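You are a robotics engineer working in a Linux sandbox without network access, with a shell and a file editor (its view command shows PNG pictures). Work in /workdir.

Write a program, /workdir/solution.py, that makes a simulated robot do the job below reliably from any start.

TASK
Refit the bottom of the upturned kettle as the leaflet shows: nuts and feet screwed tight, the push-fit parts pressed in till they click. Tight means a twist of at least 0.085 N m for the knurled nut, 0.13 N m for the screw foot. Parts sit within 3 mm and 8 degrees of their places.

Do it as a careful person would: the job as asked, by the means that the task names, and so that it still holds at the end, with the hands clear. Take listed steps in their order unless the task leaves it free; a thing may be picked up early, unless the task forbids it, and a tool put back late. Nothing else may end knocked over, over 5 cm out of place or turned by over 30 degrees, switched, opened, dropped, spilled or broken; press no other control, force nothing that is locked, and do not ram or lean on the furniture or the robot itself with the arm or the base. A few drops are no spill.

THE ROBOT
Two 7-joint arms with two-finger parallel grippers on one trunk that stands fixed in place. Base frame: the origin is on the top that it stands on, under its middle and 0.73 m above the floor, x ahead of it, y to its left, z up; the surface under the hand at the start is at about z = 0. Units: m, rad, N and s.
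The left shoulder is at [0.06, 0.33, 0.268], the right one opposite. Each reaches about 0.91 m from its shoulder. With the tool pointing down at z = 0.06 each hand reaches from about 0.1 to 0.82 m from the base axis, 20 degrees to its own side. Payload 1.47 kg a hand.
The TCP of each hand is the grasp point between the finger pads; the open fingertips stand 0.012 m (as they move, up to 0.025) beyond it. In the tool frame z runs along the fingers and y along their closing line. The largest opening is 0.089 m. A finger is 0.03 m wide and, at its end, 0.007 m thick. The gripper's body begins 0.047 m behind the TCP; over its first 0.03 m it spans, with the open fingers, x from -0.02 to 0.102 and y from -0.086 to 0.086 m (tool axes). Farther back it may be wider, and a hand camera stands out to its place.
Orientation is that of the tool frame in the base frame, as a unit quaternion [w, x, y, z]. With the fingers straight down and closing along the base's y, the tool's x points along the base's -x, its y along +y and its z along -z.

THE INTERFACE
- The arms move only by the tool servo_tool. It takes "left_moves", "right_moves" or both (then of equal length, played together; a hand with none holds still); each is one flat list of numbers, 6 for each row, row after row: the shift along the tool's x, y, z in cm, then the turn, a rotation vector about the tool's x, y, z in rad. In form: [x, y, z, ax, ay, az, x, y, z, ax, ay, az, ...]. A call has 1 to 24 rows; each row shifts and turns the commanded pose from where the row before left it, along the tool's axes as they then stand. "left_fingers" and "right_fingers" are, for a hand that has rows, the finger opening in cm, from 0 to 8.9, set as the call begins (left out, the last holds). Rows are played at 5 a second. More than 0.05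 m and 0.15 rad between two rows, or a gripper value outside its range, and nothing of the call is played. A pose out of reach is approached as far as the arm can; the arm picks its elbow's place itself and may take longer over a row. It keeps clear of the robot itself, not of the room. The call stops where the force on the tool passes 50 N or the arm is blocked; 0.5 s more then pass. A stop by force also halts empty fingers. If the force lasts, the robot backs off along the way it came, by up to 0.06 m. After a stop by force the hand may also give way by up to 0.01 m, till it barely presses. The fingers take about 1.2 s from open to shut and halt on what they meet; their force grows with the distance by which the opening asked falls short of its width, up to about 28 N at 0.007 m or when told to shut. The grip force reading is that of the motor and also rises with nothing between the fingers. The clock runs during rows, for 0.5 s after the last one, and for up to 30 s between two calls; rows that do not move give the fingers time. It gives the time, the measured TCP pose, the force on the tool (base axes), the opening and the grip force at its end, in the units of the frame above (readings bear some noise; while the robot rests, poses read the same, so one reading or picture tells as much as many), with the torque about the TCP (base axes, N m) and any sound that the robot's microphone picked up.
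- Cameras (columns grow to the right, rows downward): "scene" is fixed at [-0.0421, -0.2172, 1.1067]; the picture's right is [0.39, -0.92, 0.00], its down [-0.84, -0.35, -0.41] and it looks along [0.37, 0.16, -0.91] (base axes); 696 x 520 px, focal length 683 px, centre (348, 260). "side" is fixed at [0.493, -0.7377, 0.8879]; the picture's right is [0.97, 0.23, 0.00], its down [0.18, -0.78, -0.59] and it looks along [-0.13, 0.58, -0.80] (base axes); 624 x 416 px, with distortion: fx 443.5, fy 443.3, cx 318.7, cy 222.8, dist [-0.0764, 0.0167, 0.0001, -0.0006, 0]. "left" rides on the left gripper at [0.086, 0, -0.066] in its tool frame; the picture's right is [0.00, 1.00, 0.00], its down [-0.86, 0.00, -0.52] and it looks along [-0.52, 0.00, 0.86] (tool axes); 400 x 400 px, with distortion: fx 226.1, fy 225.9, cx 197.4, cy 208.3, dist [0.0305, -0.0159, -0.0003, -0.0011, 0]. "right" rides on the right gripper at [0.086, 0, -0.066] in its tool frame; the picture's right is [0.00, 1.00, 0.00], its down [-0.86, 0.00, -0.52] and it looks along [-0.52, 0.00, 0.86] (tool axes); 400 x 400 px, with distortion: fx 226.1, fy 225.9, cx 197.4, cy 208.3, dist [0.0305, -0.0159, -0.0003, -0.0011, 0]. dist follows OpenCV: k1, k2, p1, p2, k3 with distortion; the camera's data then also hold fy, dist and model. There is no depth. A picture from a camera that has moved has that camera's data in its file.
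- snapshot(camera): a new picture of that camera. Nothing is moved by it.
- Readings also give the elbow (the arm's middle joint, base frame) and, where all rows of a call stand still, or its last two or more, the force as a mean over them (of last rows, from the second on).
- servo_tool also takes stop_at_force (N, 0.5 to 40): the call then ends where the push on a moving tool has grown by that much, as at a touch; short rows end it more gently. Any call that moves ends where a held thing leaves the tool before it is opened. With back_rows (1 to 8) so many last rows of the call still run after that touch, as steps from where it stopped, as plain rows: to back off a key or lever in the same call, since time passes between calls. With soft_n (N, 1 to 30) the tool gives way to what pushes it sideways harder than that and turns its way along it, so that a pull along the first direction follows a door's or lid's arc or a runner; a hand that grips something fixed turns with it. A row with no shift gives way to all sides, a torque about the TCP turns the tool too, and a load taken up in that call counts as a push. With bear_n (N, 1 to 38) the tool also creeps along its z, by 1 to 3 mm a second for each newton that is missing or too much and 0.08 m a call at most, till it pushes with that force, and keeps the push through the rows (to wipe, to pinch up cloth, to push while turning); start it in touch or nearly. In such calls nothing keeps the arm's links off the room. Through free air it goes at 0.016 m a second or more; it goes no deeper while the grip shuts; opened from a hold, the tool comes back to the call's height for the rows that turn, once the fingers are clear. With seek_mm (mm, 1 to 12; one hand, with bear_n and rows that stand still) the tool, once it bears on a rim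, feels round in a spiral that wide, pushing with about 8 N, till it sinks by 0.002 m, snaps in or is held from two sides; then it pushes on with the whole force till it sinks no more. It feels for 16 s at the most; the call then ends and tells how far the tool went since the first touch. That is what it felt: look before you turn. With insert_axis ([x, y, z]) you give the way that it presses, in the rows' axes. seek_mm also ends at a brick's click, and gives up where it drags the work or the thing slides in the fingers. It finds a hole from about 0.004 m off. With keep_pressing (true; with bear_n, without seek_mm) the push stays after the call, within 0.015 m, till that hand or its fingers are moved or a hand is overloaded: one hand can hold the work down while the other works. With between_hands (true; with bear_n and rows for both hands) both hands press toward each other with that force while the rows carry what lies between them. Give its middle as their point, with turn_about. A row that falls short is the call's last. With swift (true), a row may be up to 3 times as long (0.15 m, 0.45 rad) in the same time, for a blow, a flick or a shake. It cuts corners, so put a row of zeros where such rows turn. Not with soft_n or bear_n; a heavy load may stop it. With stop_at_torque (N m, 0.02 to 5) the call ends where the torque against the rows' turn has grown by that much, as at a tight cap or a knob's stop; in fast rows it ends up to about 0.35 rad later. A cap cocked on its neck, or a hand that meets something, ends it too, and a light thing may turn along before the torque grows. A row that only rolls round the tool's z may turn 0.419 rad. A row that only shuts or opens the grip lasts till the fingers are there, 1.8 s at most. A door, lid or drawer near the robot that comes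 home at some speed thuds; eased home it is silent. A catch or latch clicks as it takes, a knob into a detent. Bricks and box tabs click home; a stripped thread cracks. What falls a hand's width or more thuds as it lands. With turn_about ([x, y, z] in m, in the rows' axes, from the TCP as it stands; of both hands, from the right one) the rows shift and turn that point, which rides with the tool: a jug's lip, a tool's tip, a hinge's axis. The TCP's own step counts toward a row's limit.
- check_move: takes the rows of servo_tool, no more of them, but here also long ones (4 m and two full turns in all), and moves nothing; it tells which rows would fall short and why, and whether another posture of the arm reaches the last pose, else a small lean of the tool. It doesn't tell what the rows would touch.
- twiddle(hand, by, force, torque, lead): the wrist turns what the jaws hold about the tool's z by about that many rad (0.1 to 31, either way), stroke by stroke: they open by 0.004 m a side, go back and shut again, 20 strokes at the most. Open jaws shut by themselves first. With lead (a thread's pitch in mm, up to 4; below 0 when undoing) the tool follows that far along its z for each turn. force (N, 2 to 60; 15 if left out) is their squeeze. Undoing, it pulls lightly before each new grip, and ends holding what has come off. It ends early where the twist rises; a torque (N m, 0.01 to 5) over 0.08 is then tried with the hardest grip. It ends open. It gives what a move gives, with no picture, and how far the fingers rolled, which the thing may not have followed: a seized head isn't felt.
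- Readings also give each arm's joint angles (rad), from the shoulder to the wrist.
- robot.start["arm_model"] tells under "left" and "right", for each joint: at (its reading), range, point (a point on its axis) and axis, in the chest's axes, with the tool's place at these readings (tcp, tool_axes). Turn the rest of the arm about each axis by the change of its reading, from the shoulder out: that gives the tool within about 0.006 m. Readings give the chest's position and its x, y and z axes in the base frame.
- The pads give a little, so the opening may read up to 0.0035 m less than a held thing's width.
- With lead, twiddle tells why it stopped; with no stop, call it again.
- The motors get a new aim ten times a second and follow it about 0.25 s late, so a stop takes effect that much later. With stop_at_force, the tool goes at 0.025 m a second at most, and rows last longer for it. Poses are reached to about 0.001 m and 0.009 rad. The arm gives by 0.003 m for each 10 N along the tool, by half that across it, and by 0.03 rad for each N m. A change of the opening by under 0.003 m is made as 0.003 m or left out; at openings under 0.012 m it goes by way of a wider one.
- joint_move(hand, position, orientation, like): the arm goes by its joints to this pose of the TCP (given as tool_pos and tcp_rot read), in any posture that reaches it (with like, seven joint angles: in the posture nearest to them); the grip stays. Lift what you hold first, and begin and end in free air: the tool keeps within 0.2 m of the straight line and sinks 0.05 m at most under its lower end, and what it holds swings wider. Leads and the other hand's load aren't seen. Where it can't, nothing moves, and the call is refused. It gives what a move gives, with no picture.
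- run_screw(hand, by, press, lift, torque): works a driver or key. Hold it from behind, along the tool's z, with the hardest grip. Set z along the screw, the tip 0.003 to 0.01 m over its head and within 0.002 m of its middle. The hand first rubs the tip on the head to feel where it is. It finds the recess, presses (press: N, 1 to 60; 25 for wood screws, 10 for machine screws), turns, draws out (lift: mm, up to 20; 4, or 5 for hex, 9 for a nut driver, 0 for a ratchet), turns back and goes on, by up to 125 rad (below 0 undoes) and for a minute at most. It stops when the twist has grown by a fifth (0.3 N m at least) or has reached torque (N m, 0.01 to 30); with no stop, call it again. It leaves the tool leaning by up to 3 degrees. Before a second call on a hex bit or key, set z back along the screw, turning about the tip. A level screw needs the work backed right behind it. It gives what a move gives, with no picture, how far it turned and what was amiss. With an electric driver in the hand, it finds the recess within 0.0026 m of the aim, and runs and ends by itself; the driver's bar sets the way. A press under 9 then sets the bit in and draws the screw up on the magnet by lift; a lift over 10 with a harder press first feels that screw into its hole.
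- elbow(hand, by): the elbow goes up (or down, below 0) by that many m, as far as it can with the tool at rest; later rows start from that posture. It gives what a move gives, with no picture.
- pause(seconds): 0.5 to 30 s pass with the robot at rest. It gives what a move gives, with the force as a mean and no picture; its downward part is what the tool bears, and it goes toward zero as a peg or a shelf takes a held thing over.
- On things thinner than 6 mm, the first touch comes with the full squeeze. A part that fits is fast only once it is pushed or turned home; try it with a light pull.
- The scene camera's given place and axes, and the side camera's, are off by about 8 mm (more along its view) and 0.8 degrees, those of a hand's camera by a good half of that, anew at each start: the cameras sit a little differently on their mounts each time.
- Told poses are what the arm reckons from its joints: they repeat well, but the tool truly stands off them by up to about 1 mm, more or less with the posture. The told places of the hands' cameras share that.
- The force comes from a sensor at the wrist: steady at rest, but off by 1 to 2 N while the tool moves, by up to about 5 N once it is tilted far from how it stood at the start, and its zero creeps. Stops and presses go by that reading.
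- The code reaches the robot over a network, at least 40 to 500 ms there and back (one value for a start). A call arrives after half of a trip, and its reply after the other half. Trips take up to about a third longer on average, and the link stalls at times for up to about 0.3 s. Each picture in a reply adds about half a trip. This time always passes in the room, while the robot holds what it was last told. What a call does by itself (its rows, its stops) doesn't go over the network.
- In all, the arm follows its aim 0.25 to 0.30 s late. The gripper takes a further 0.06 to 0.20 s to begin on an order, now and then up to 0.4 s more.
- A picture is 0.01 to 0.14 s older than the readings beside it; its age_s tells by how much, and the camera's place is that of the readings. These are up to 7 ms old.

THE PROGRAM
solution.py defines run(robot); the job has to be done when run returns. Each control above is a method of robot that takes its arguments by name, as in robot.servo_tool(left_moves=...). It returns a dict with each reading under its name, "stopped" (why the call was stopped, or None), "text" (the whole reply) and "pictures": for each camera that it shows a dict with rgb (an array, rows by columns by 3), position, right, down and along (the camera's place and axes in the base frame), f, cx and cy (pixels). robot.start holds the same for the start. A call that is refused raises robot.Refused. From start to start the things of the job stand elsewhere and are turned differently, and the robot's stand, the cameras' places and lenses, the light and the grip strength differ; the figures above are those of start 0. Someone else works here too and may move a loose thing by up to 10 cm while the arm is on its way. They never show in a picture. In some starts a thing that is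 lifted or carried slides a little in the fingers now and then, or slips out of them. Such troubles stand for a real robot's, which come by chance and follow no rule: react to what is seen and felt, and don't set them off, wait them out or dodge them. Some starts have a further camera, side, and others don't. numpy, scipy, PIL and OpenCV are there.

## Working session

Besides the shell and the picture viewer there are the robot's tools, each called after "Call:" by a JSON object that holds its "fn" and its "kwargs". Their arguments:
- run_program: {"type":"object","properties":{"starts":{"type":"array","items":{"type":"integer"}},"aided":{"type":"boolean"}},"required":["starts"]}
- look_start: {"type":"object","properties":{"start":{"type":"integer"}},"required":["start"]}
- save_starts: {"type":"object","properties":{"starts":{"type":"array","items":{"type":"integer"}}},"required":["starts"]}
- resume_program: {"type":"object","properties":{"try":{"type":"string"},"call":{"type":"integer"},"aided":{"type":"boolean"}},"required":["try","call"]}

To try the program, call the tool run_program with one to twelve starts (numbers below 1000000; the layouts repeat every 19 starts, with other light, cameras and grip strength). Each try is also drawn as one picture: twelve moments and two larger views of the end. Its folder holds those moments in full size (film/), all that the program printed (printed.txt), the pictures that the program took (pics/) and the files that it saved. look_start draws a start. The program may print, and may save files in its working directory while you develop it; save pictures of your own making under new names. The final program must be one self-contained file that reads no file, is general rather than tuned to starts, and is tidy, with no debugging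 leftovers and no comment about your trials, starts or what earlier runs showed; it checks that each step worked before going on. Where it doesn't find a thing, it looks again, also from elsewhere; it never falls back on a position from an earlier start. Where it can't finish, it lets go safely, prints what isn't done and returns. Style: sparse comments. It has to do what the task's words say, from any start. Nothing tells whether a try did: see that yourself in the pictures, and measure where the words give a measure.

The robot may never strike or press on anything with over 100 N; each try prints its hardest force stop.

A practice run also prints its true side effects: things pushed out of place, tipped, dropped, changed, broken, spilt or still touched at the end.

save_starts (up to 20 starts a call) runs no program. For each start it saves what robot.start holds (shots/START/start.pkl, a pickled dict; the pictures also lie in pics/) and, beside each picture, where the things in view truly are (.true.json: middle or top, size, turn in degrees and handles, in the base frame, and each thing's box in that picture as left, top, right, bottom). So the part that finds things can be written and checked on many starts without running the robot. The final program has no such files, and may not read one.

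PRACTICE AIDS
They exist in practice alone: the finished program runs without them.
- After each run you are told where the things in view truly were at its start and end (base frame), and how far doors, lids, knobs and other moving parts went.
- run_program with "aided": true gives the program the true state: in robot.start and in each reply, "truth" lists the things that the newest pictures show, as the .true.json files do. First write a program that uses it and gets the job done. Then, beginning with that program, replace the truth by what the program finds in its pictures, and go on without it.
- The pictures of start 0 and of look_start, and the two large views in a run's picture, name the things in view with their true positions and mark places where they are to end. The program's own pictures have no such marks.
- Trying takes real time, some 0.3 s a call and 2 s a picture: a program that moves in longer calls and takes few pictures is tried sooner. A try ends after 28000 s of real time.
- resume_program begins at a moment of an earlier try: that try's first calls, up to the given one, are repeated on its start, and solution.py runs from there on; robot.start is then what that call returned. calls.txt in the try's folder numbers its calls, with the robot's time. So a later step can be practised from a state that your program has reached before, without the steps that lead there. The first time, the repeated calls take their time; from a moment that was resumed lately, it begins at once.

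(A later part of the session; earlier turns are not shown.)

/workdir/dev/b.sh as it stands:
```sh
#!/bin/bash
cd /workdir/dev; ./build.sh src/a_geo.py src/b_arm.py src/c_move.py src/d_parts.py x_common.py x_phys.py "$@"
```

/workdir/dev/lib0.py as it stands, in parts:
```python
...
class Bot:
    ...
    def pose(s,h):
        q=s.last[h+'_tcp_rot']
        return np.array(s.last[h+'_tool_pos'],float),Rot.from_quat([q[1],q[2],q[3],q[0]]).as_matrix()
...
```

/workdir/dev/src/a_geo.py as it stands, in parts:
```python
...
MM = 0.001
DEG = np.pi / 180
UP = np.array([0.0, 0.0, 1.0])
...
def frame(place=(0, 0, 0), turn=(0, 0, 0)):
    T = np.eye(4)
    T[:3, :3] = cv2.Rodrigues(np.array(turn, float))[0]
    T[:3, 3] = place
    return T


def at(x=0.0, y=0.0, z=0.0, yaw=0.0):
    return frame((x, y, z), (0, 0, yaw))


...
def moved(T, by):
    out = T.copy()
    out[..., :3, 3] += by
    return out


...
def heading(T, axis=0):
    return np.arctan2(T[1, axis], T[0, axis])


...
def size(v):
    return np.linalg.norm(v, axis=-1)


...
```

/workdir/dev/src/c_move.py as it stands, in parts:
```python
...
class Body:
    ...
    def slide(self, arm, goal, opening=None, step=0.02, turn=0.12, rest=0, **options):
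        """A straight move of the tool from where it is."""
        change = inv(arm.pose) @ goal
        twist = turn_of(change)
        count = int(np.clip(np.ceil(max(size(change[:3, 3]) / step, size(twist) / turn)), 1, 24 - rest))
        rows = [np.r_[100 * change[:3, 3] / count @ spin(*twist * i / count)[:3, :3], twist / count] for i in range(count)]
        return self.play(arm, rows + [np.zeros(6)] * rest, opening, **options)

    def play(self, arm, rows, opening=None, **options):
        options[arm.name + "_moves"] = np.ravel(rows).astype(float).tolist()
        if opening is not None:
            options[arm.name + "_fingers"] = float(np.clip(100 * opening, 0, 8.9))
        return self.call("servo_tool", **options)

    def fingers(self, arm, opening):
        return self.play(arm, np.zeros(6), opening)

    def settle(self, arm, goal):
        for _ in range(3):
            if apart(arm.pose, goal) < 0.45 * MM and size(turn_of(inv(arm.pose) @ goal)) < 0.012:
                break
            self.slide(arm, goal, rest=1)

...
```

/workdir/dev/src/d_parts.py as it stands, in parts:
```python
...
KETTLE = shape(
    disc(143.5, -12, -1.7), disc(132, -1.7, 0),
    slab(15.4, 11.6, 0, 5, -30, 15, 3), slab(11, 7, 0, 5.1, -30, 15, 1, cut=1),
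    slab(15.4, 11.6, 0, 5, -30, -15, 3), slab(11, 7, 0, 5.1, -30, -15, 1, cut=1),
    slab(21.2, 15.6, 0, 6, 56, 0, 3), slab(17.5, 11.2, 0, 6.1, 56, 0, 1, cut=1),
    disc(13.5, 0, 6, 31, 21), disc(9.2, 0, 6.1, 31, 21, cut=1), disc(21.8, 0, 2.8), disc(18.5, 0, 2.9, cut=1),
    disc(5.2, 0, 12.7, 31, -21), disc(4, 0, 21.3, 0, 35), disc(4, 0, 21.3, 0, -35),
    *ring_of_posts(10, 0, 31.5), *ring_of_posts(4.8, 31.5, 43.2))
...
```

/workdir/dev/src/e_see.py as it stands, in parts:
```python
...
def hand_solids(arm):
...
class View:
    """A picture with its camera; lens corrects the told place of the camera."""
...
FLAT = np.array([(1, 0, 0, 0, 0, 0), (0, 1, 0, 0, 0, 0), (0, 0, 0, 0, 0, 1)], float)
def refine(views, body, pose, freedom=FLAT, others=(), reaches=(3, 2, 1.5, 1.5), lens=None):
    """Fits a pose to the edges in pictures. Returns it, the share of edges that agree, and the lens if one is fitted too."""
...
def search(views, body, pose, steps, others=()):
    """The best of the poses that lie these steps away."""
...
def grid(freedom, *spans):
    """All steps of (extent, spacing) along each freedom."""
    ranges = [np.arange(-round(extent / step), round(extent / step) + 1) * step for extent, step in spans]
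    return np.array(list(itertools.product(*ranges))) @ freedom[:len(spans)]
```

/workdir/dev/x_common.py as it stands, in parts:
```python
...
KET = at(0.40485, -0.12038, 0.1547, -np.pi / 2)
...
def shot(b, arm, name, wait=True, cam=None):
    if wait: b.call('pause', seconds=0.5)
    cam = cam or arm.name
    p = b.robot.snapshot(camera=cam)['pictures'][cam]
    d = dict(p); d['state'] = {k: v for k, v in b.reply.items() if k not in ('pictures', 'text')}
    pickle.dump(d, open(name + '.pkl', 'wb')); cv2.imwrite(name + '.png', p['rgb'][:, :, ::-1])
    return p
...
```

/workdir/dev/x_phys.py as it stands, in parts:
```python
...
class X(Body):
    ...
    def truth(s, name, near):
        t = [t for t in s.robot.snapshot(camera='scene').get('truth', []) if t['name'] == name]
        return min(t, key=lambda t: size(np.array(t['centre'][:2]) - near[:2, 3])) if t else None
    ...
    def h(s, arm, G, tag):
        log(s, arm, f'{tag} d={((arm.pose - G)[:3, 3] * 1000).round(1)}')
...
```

View /tmp/a.png

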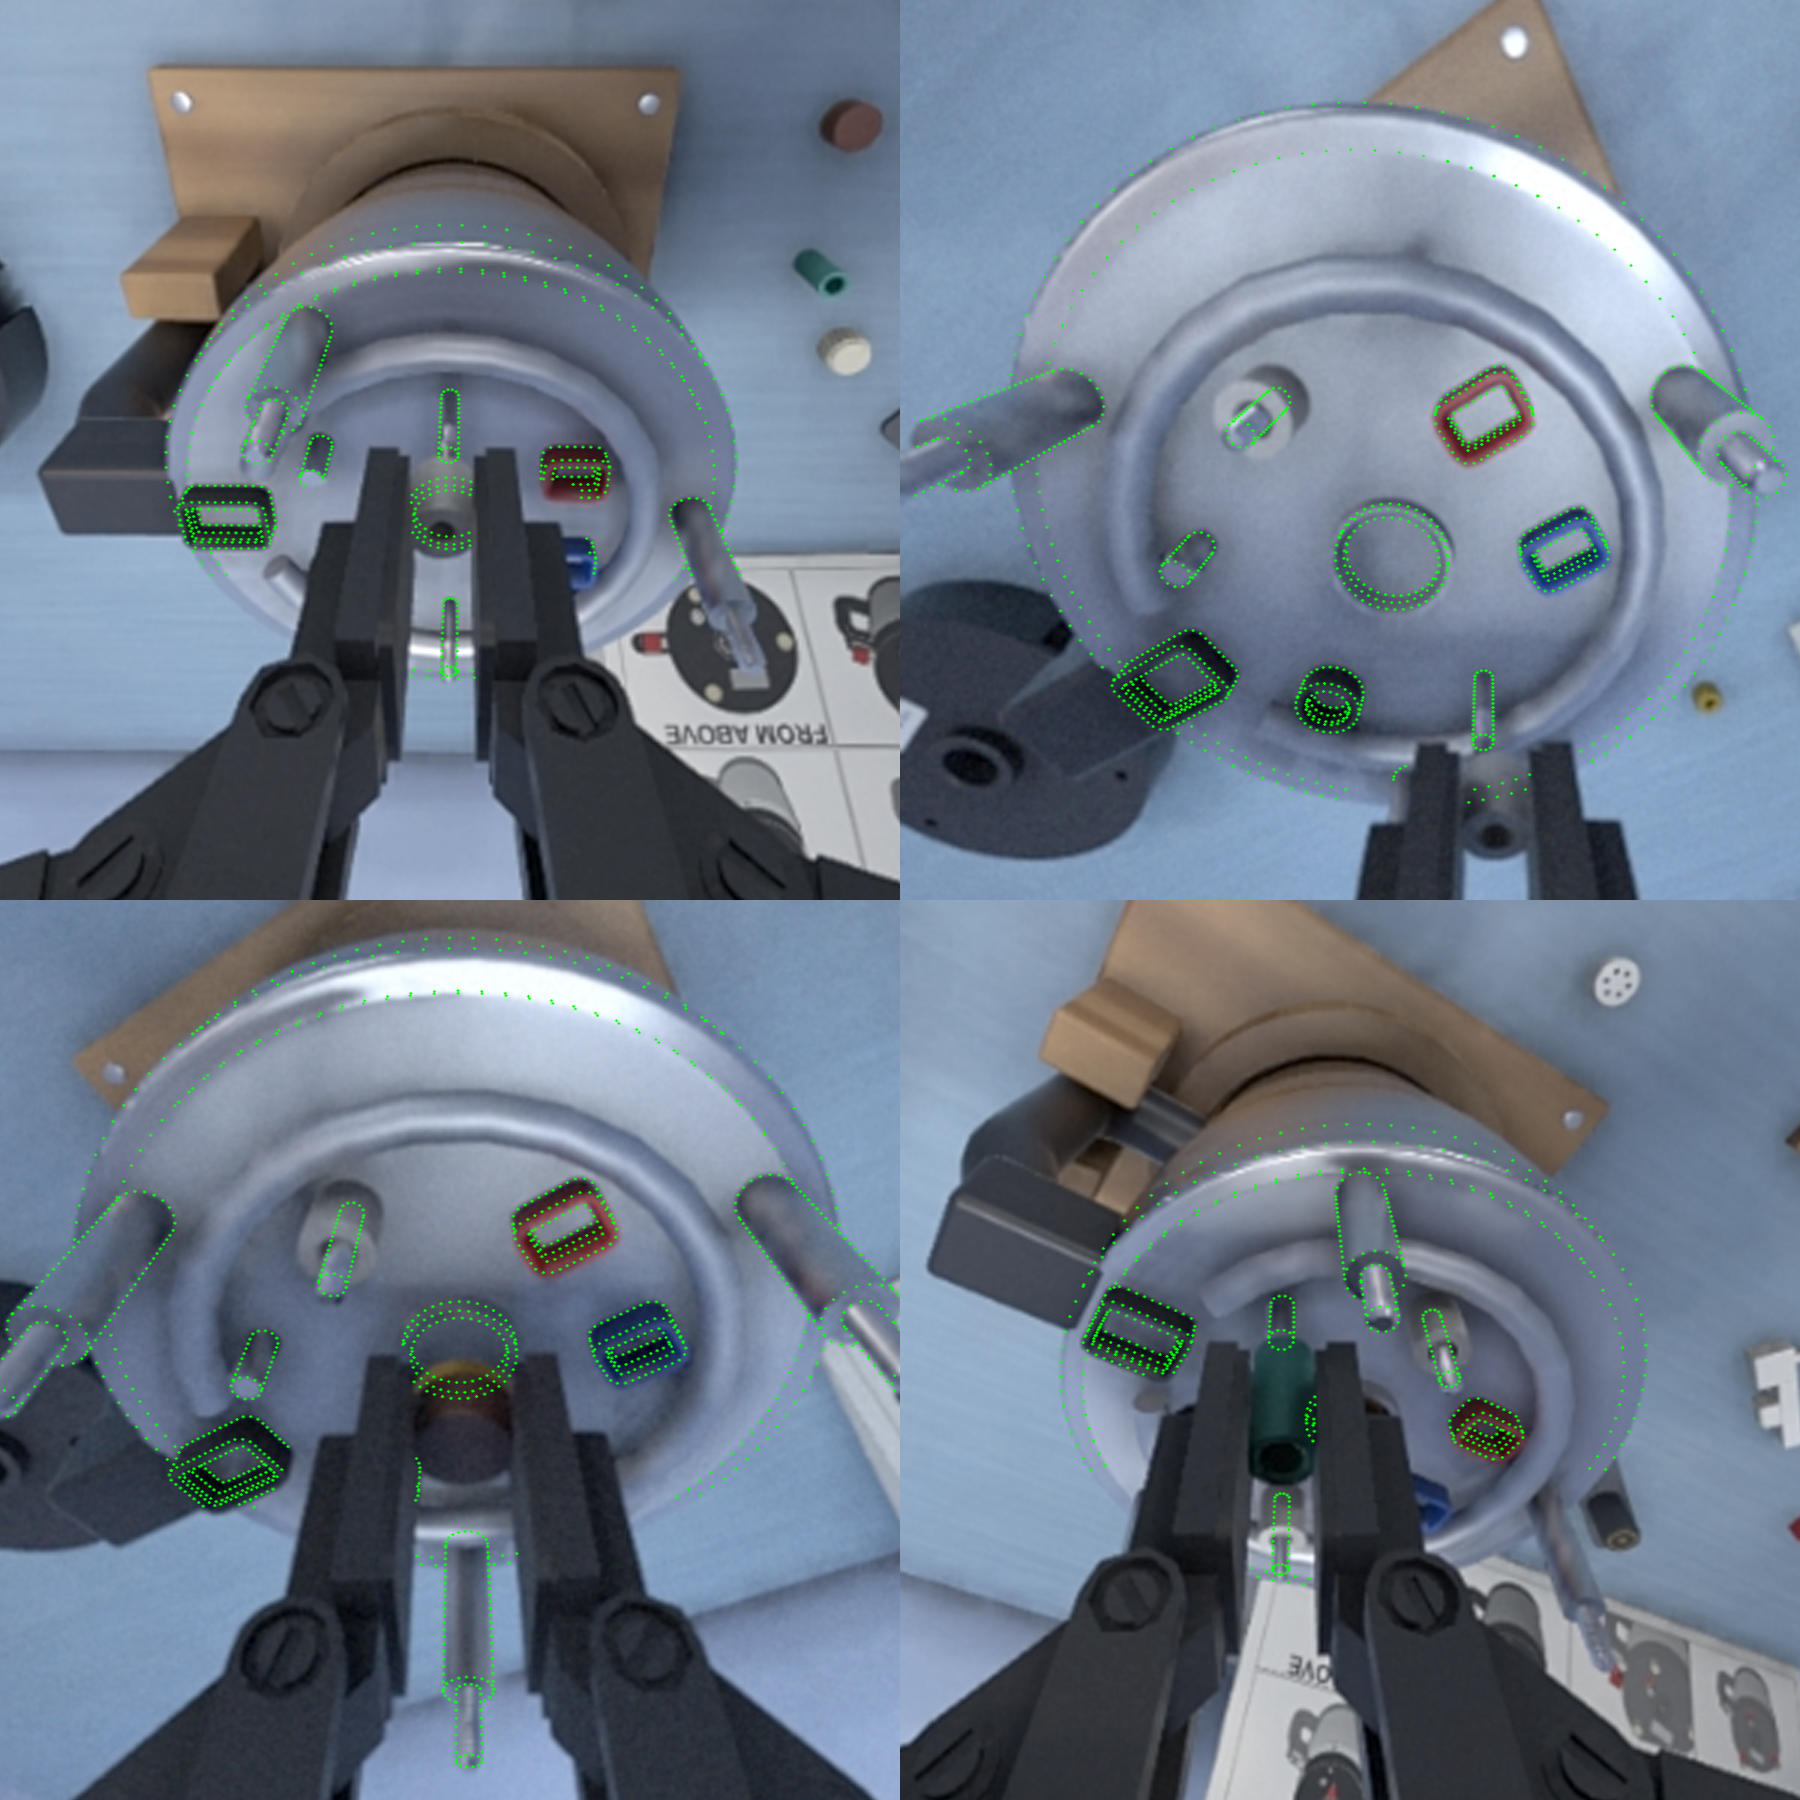

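```bash
cd /workdir/dev; sed -i 's/disc(4, 0, 21.3, 0, 35), disc(4, 0, 21.3, 0, -35)/disc(4, 0, 23.5, 0, 35), disc(4, 0, 23.5, 0, -35)/' src/d_parts.py; sed -i 's#src/d_parts.py x_common#src/d_parts.py src/e_see.py x_common#' b.sh; cat >> x_phys.py <<'E'
LENS = {'left': frame((.00296, .00074, -.00101), np.radians([-.18, -.29, -.19])), 'right': frame((-.00032, -.00621, .00397), np.radians([.27, .11, .81]))}
def look(b, arm, name):
    return View(shot(b, arm, name), LENS[arm.name], hand_solids(arm))
def kettle(b, arm, name, others=()):
    v = look(b, arm, name)
    P = search([v], KETTLE, KET, grid(FLAT, (.004, .001), (.004, .001), (.03, .015)), others)
    P, a, _ = refine([v], KETTLE, P, others=others); print('kettle', (P[:3, 3] * 1000).round(1), round(heading(P) / DEG, 1), round(a, 2))
    return P
def heard(b):
    return [l for l in b.reply['text'].split('\n') if not l.startswith(('left', 'right', 'chest', 'time_s', 'stopped'))]
def press(b, arm, G, top, step=6, n=14):
    inward = (arm.base - arm.pose[:3, 3]) * (1, 1, 0); inward /= size(inward)
    for k in range(n):
        F = arm.force - b.bias
        if F[2] > top - 1.5: break
        more = min(step, top - F[2])
        d = -UP * more * 0.3 * MM + inward * more * 0.06 * MM + F * (1, 1, 0) * 0.12 * MM
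        b.play(arm, [np.r_[100 * d @ arm.pose[:3, :3], 0, 0, 0]]); b.h(arm, G, 'press'); h = heard(b)
        if h: print('   HEARD', h)
E
cat > x3.py <<'E'

def run(robot):
    b = X(robot); arm = b.arms[0]; b.bias = arm.force
    K = kettle(b, arm, 'k0'); seat = K @ at(.031, -.021)
    G = arm.pose.copy(); G[:2, 3] = seat[:2, 3] + (0, 0); G[2, 3] = .1547 + .0368
    H = moved(G, UP * .02); b.settle(arm, H); b.h(arm, G, 'hover')
    b.slide(arm, moved(G, -UP * .003), step=.004, stop_at_force=4); b.h(arm, G, 'down')
    press(b, arm, G, 38)
    print(b.truth('steam pipe', seat))
    b.slide(arm, moved(arm.pose, UP * .009)); b.h(arm, G, 'ease')
    b.fingers(arm, .02); b.slide(arm, moved(G, UP * .04)); kettle(b, arm, 'k1'); print(b.truth('steam pipe', seat))
E
./b.sh x3.py; cat > pr.sh <<'E'
#!/bin/bash
# prints the log of the newest run
d=$(ls -dt /workdir/runs/*/ | head -1); echo $d; grep -vE "^(left_|right_|chest|time_s|left joints|right joints)" $d/printed.txt | sed 's/| {.*//' | cut -c1-${1:-170}
E
chmod +x pr.sh
```

```text
823 /workdir/solution.py
```

Call:
{"fn": "resume_program", "kwargs": {"try": "008_start0", "call": 130, "aided": true}}

```text
start 0: the program ran to its end; ended at 168 s after 27 calls; force stops 0; side effects: none; picture: runs/009_start0/film.png
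truly, at the start (base frame, m): thermal cut-out middle [0.341, 0.034, 0.007], turned 96.0 degrees; kettle control middle [0.505, 0.136, 0.015], turned -36.0 degrees; ceramic spacer middle [0.23, 0.23, 0.007], turned 144.0 degrees; ceramic spacer middle [0.296, -0.007, 0.007], turned 106.0 degrees; steam pipe middle [0.4, 0.036, 0.013], turned -5.0 degrees; coupler seal middle [0.18, -0.408, 0.006], turned -16.0 degrees; bottom cover middle [0.434, -0.388, 0.022], turned 106.0 degrees; knurled nut middle [0.601, -0.087, 0.006], turned -82.0 degrees; knurled nut middle [0.229, 0.173, 0.006], turned 2.0 degrees; red link middle [0.459, 0.261, 0.006], turned 6.0 degrees; blue link middle [0.329, 0.298, 0.006], turned 57.0 degrees; pilot light middle [0.111, -0.103, 0.006], turned 177.0 degrees; switch arm middle [0.394, 0.155, 0.005], turned -126.0 degrees; switch paddle middle [0.14, 0.134, 0.006], turned 155.0 degrees; screw foot middle [0.442, 0.061, 0.007], turned 136.0 degrees; screw foot middle [0.546, -0.153, 0.007], turned -35.0 degrees
truly, at the end (base frame, m): thermal cut-out middle [0.405, -0.119, 0.161], turned 82.0 degrees; kettle control middle [0.505, 0.136, 0.015], turned -36.0 degrees; ceramic spacer middle [0.439, -0.119, 0.161], turned 128.0 degrees; ceramic spacer middle [0.369, -0.119, 0.161], turned 112.0 degrees; steam pipe middle [0.382, -0.15, 0.167], turned -21.0 degrees; coupler seal middle [0.18, -0.408, 0.006], turned -16.0 degrees; bottom cover middle [0.434, -0.388, 0.022], turned 106.0 degrees; knurled nut middle [0.601, -0.087, 0.006], turned -82.0 degrees; knurled nut middle [0.229, 0.173, 0.006], turned 2.0 degrees; red link middle [0.459, 0.261, 0.006], turned 6.0 degrees; blue link middle [0.329, 0.298, 0.006], turned 57.0 degrees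; pilot light middle [0.111, -0.103, 0.006], turned 177.0 degrees; switch arm middle [0.394, 0.155, 0.005], turned -126.0 degrees; switch paddle middle [0.14, 0.134, 0.006], turned 155.0 degrees; screw foot middle [0.442, 0.061, 0.007], turned 136.0 degrees; screw foot middle [0.546, -0.153, 0.007], turned -35.0 degrees
-0.4  4.3] M [ 0.01 -0.07 -0.01] | None | {"left joints allow a turn about the tool's z of": [1.571, -5.236]}
press d=[-0.6  0.9  3.5] 155.5 l [ 383.6 -149.4  195. ] w 11.8 g 27.8 F [ 0.4 -0.9  4.6] M [-0.01 -0.06 -0.01] | None | {"left joints allow a turn about the tool's z of": [1.571, -5.236]}
press d=[-0.7  0.9  2.2] 156.3 l [ 383.5 -149.4  193.7] w 11.8 g 27.5 F [ 1.3 -0.6  5. ] M [-0.04 -0.07  0.  ] | None | {"left joints allow a turn about the tool's z of": [1.571, -5.236]}
press d=[-0.7  0.9  0.9] 157.1 l [ 383.5 -149.4  192.4] w 11.8 g 27.9 F [ 0.5 -1.   4.8] M [-0.03 -0.05  0.  ] | None | {"left joints allow a turn about the tool's z of": [1.571, -5.236]}
press d=[-0.8  1.  -0.7] 157.9 l [ 383.4 -149.3  190.8] w 11.8 g 28.3 F [ 1.7 -2.1  5. ] M [-0.04 -0.1  -0.01] | None | {"left joints allow a turn about the tool's z of": [1.571, -5.236]}
press d=[-0.7  0.9 -0.8] 158.8 l [ 383.5 -149.4  190.7] w 11.8 g 28.2 F [-1.   0.4  8.7] M [ 0.06 -0.08  0.  ] | None | {"left joints allow a turn about the tool's z of": [1.571, -5.236]}
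press d=[-0.8  0.9 -0.8] 159.6 l [ 383.4 -149.4  190.7] w 11.8 g 28.2 F [-0.9  0.3 11.4] M [ 0.09 -0.05  0.  ] | None | {"left joints allow a turn about the tool's z of": [1.571, -5.236]}
press d=[-0.8  0.9 -0.8] 160.4 l [ 383.4 -149.4  190.7] w 11.8 g 28.3 F [-0.1  1.  12.9] M [ 0.12 -0.01 -0.02] | None | {"left joints allow a turn about the tool's z of": [1.571, -5.236]}
press d=[-0.8  0.9 -0.8] 161.2 l [ 383.4 -149.4  190.7] w 11.8 g 27.9 F [-0.1  0.5 15.2] M [ 0.11 -0.03 -0.02] | None | {"left joints allow a turn about the tool's z of": [1.571, -5.236]}
press d=[-0.8  0.9 -0.8] 162.1 l [ 383.4 -149.4  190.7] w 11.8 g 27.9 F [-0.9  1.7 18.2] M [ 0.18  0.01 -0.01] | None | {"left joints allow a turn about the tool's z of": [1.571, -5.236]}
press d=[-0.9  1.  -0.8] 162.9 l [ 383.3 -149.3  190.7] w 11.8 g 28.0 F [-0.9  1.3 20.7] M [ 0.15 -0.01  0.  ] | None | {"left joints allow a turn about the tool's z of": [1.571, -5.236]}
{'name': 'steam pipe', 'centre': [0.383, -0.15, 0.167], 'size': [0.012, 0.012, 0.026], 'yaw': -21.0, 'tilt': 0, 'foot_top_z': [0.154, 0.18]}
ease d=[-1.2  1.4 -0.8] 163.9 l [ 383.  -148.9  190.7] w 11.8 g 28.2 F [ 2.7 -4.4  7. ] M [-0.07 -0.2  -0.01] | None | {"left joints allow a turn about the tool's z of": [1.571, -5.236]}
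kettle [ 404.  -119.   154.7] -90.0 0.52
{'name': 'steam pipe', 'centre': [0.382, -0.15, 0.167], 'size': [0.012, 0.012, 0.026], 'yaw': -21.0, 'tilt': 0, 'foot_top_z': [0.154, 0.18]}
```

```bash
cd /workdir && ls -la dev dev/src runs && cat runs/009_start0/printed.txt | cut -c1-260 | head -80
```

```text
dev:
total 152
drwxr-xr-x 3 agent agent 4096 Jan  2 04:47 .
drwxr-xr-x 7 agent agent 4096 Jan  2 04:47 ..
-rwxr-xr-x 1 agent agent  135 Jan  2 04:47 b.sh
-rwxr-xr-x 1 agent agent  234 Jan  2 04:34 build.sh
-rw-r--r-- 1 agent agent  244 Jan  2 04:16 c0.pkl
-rw-r--r-- 1 agent agent  474 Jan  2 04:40 cal0.pkl
-rw-r--r-- 1 agent agent 1965 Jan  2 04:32 carve.py
-rw-r--r-- 1 agent agent 1518 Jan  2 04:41 fake.py
-rw-r--r-- 1 agent agent 1600 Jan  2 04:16 fit0.py
-rw-r--r-- 1 agent agent  995 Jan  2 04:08 geo.py
-rw-r--r-- 1 agent agent 1323 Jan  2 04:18 k0.pkl
-rw-r--r-- 1 agent agent 1357 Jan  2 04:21 k1.pkl
-rw-r--r-- 1 agent agent 1638 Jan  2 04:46 lab.py
-rw-r--r-- 1 agent agent 2028 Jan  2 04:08 lib0.py
-rw-r--r-- 1 agent agent 1007 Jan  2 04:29 mont.py
-rw-r--r-- 1 agent agent 1428 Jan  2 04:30 ov.py
-rw-r--r-- 1 agent agent 2643 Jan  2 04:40 pfit.py
-rwxr-xr-x 1 agent agent  214 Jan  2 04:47 pr.sh
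drwxr-xr-x 2 agent agent 4096 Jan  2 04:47 src
-rw-r--r-- 1 agent agent 1882 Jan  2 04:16 t1.py
-rw-r--r-- 1 agent agent 2772 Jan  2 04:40 t10.py
-rw-r--r-- 1 agent agent  418 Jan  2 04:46 t11.py
-rw-r--r-- 1 agent agent 1342 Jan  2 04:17 t2.py
-rw-r--r-- 1 agent agent  795 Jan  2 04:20 t3.py
-rw-r--r-- 1 agent agent 1717 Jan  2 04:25 t4.py
-rw-r--r-- 1 agent agent 2059 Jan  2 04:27 t5.py
-rw-r--r-- 1 agent agent 1049 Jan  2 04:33 t6.py
-rw-r--r-- 1 agent agent  324 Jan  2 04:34 t7.py
-rw-r--r-- 1 agent agent  785 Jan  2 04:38 t8.py
-rw-r--r-- 1 agent agent 2333 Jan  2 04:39 t9.py
-rw-r--r-- 1 agent agent 4263 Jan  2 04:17 vis.py
-rw-r--r-- 1 agent agent 1993 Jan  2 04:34 x1.py
-rw-r--r-- 1 agent agent 1035 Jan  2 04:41 x2.py
-rw-r--r-- 1 agent agent  611 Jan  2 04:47 x3.py
-rw-r--r-- 1 agent agent 1844 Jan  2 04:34 x_common.py
-rw-r--r-- 1 agent agent 6080 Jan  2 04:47 x_phys.py

dev/src:
total 48
drwxr-xr-x 2 agent agent  4096 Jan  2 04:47 .
drwxr-xr-x 3 agent agent  4096 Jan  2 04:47 ..
-rw-r--r-- 1 agent agent  3300 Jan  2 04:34 a_geo.py
-rw-r--r-- 1 agent agent  5780 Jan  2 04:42 b_arm.py
-rw-r--r-- 1 agent agent  9526 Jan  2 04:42 c_move.py
-rw-r--r-- 1 agent agent  2619 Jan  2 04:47 d_parts.py
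-rw-r--r-- 1 agent agent 11134 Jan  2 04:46 e_see.py

runs:
total 36
drwxr-xr-x 9 agent agent 4096 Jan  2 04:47 .
drwxr-xr-x 7 agent agent 4096 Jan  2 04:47 ..
drwxr-xr-x 4 agent agent 4096 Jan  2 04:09 002_start0
drwxr-xr-x 4 agent agent 4096 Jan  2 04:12 003_start0
drwxr-xr-x 4 agent agent 4096 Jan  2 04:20 005_start0
drwxr-xr-x 4 agent agent 4096 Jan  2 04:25 006_start0
drwxr-xr-x 4 agent agent 4096 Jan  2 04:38 007_start0
drwxr-xr-x 4 agent agent 4096 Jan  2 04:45 008_start0
drwxr-xr-x 4 agent agent 4096 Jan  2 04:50 009_start0
kettle [ 405.  -119.1  154.7] -89.6 0.57
hover d=[-0.7 -0.6 19.7] 149.6 l [ 383.5 -150.9  211.2] w 11.8 g 27.8 F [-0.3 -0.2 -0.3] M [ 0.03 -0.05 -0.01] | None | {"left joints allow a turn about the tool's z of": [1.571, -4.887]}
down d=[-0.2  0.6  8.9] 151.2 l [ 384.  -149.7  200.4] w 11.8 g 28.1 F [-0.6  0.6 -1.6] M [ 0.06 -0.07 -0.01] | stopped in row 5 (left hand): the force on the tool changed by as much as was asked; the commanded pose now lies on the row's line, as far along as 
press d=[-0.   0.2  8.9] 152.2 l [ 384.2 -150.1  200.4] w 11.8 g 28.0 F [-0.1  0.   1.4] M [-0.01 -0.04 -0.01] | None | {"left joints allow a turn about the tool's z of": [1.571, -4.887]}
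press d=[-0.7  1.   7.3] 153.0 l [ 383.5 -149.3  198.8] w 11.8 g 27.7 F [ 0.3 -1.1  2. ] M [ 0.   -0.03 -0.01] | None | {"left joints allow a turn about the tool's z of": [1.571, -5.236]}
press d=[-0.3  0.7  5.4] 153.8 l [ 383.9 -149.6  196.9] w 11.8 g 27.8 F [-0.4 -0.1  2.9] M [ 0.01 -0.07  0.  ] | None | {"left joints allow a turn about the tool's z of": [1.571, -5.236]}
press d=[-0.4  0.9  4.7] 154.7 l [ 383.8 -149.4  196.2] w 11.8 g 27.9 F [ 0.9 -0.4  4.3] M [ 0.01 -0.07 -0.01] | None | {"left joints allow a turn about the tool's z of": [1.571, -5.236]}
press d=[-0.6  0.9  3.5] 155.5 l [ 383.6 -149.4  195. ] w 11.8 g 27.8 F [ 0.4 -0.9  4.6] M [-0.01 -0.06 -0.01] | None | {"left joints allow a turn about the tool's z of": [1.571, -5.236]}
press d=[-0.7  0.9  2.2] 156.3 l [ 383.5 -149.4  193.7] w 11.8 g 27.5 F [ 1.3 -0.6  5. ] M [-0.04 -0.07  0.  ] | None | {"left joints allow a turn about the tool's z of": [1.571, -5.236]}
press d=[-0.7  0.9  0.9] 157.1 l [ 383.5 -149.4  192.4] w 11.8 g 27.9 F [ 0.5 -1.   4.8] M [-0.03 -0.05  0.  ] | None | {"left joints allow a turn about the tool's z of": [1.571, -5.236]}
press d=[-0.8  1.  -0.7] 157.9 l [ 383.4 -149.3  190.8] w 11.8 g 28.3 F [ 1.7 -2.1  5. ] M [-0.04 -0.1  -0.01] | None | {"left joints allow a turn about the tool's z of": [1.571, -5.236]}
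press d=[-0.7  0.9 -0.8] 158.8 l [ 383.5 -149.4  190.7] w 11.8 g 28.2 F [-1.   0.4  8.7] M [ 0.06 -0.08  0.  ] | None | {"left joints allow a turn about the tool's z of": [1.571, -5.236]}
press d=[-0.8  0.9 -0.8] 159.6 l [ 383.4 -149.4  190.7] w 11.8 g 28.2 F [-0.9  0.3 11.4] M [ 0.09 -0.05  0.  ] | None | {"left joints allow a turn about the tool's z of": [1.571, -5.236]}
press d=[-0.8  0.9 -0.8] 160.4 l [ 383.4 -149.4  190.7] w 11.8 g 28.3 F [-0.1  1.  12.9] M [ 0.12 -0.01 -0.02] | None | {"left joints allow a turn about the tool's z of": [1.571, -5.236]}
press d=[-0.8  0.9 -0.8] 161.2 l [ 383.4 -149.4  190.7] w 11.8 g 27.9 F [-0.1  0.5 15.2] M [ 0.11 -0.03 -0.02] | None | {"left joints allow a turn about the tool's z of": [1.571, -5.236]}
press d=[-0.8  0.9 -0.8] 162.1 l [ 383.4 -149.4  190.7] w 11.8 g 27.9 F [-0.9  1.7 18.2] M [ 0.18  0.01 -0.01] | None | {"left joints allow a turn about the tool's z of": [1.571, -5.236]}
press d=[-0.9  1.  -0.8] 162.9 l [ 383.3 -149.3  190.7] w 11.8 g 28.0 F [-0.9  1.3 20.7] M [ 0.15 -0.01  0.  ] | None | {"left joints allow a turn about the tool's z of": [1.571, -5.236]}
{'name': 'steam pipe', 'centre': [0.383, -0.15, 0.167], 'size': [0.012, 0.012, 0.026], 'yaw': -21.0, 'tilt': 0, 'foot_top_z': [0.154, 0.18]}
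ease d=[-1.2  1.4 -0.8] 163.9 l [ 383.  -148.9  190.7] w 11.8 g 28.2 F [ 2.7 -4.4  7. ] M [-0.07 -0.2  -0.01] | None | {"left joints allow a turn about the tool's z of": [1.571, -5.236]}
kettle [ 404.  -119.   154.7] -90.0 0.52
{'name': 'steam pipe', 'centre': [0.382, -0.15, 0.167], 'size': [0.012, 0.012, 0.026], 'yaw': -21.0, 'tilt': 0, 'foot_top_z': [0.154, 0.18]}
```

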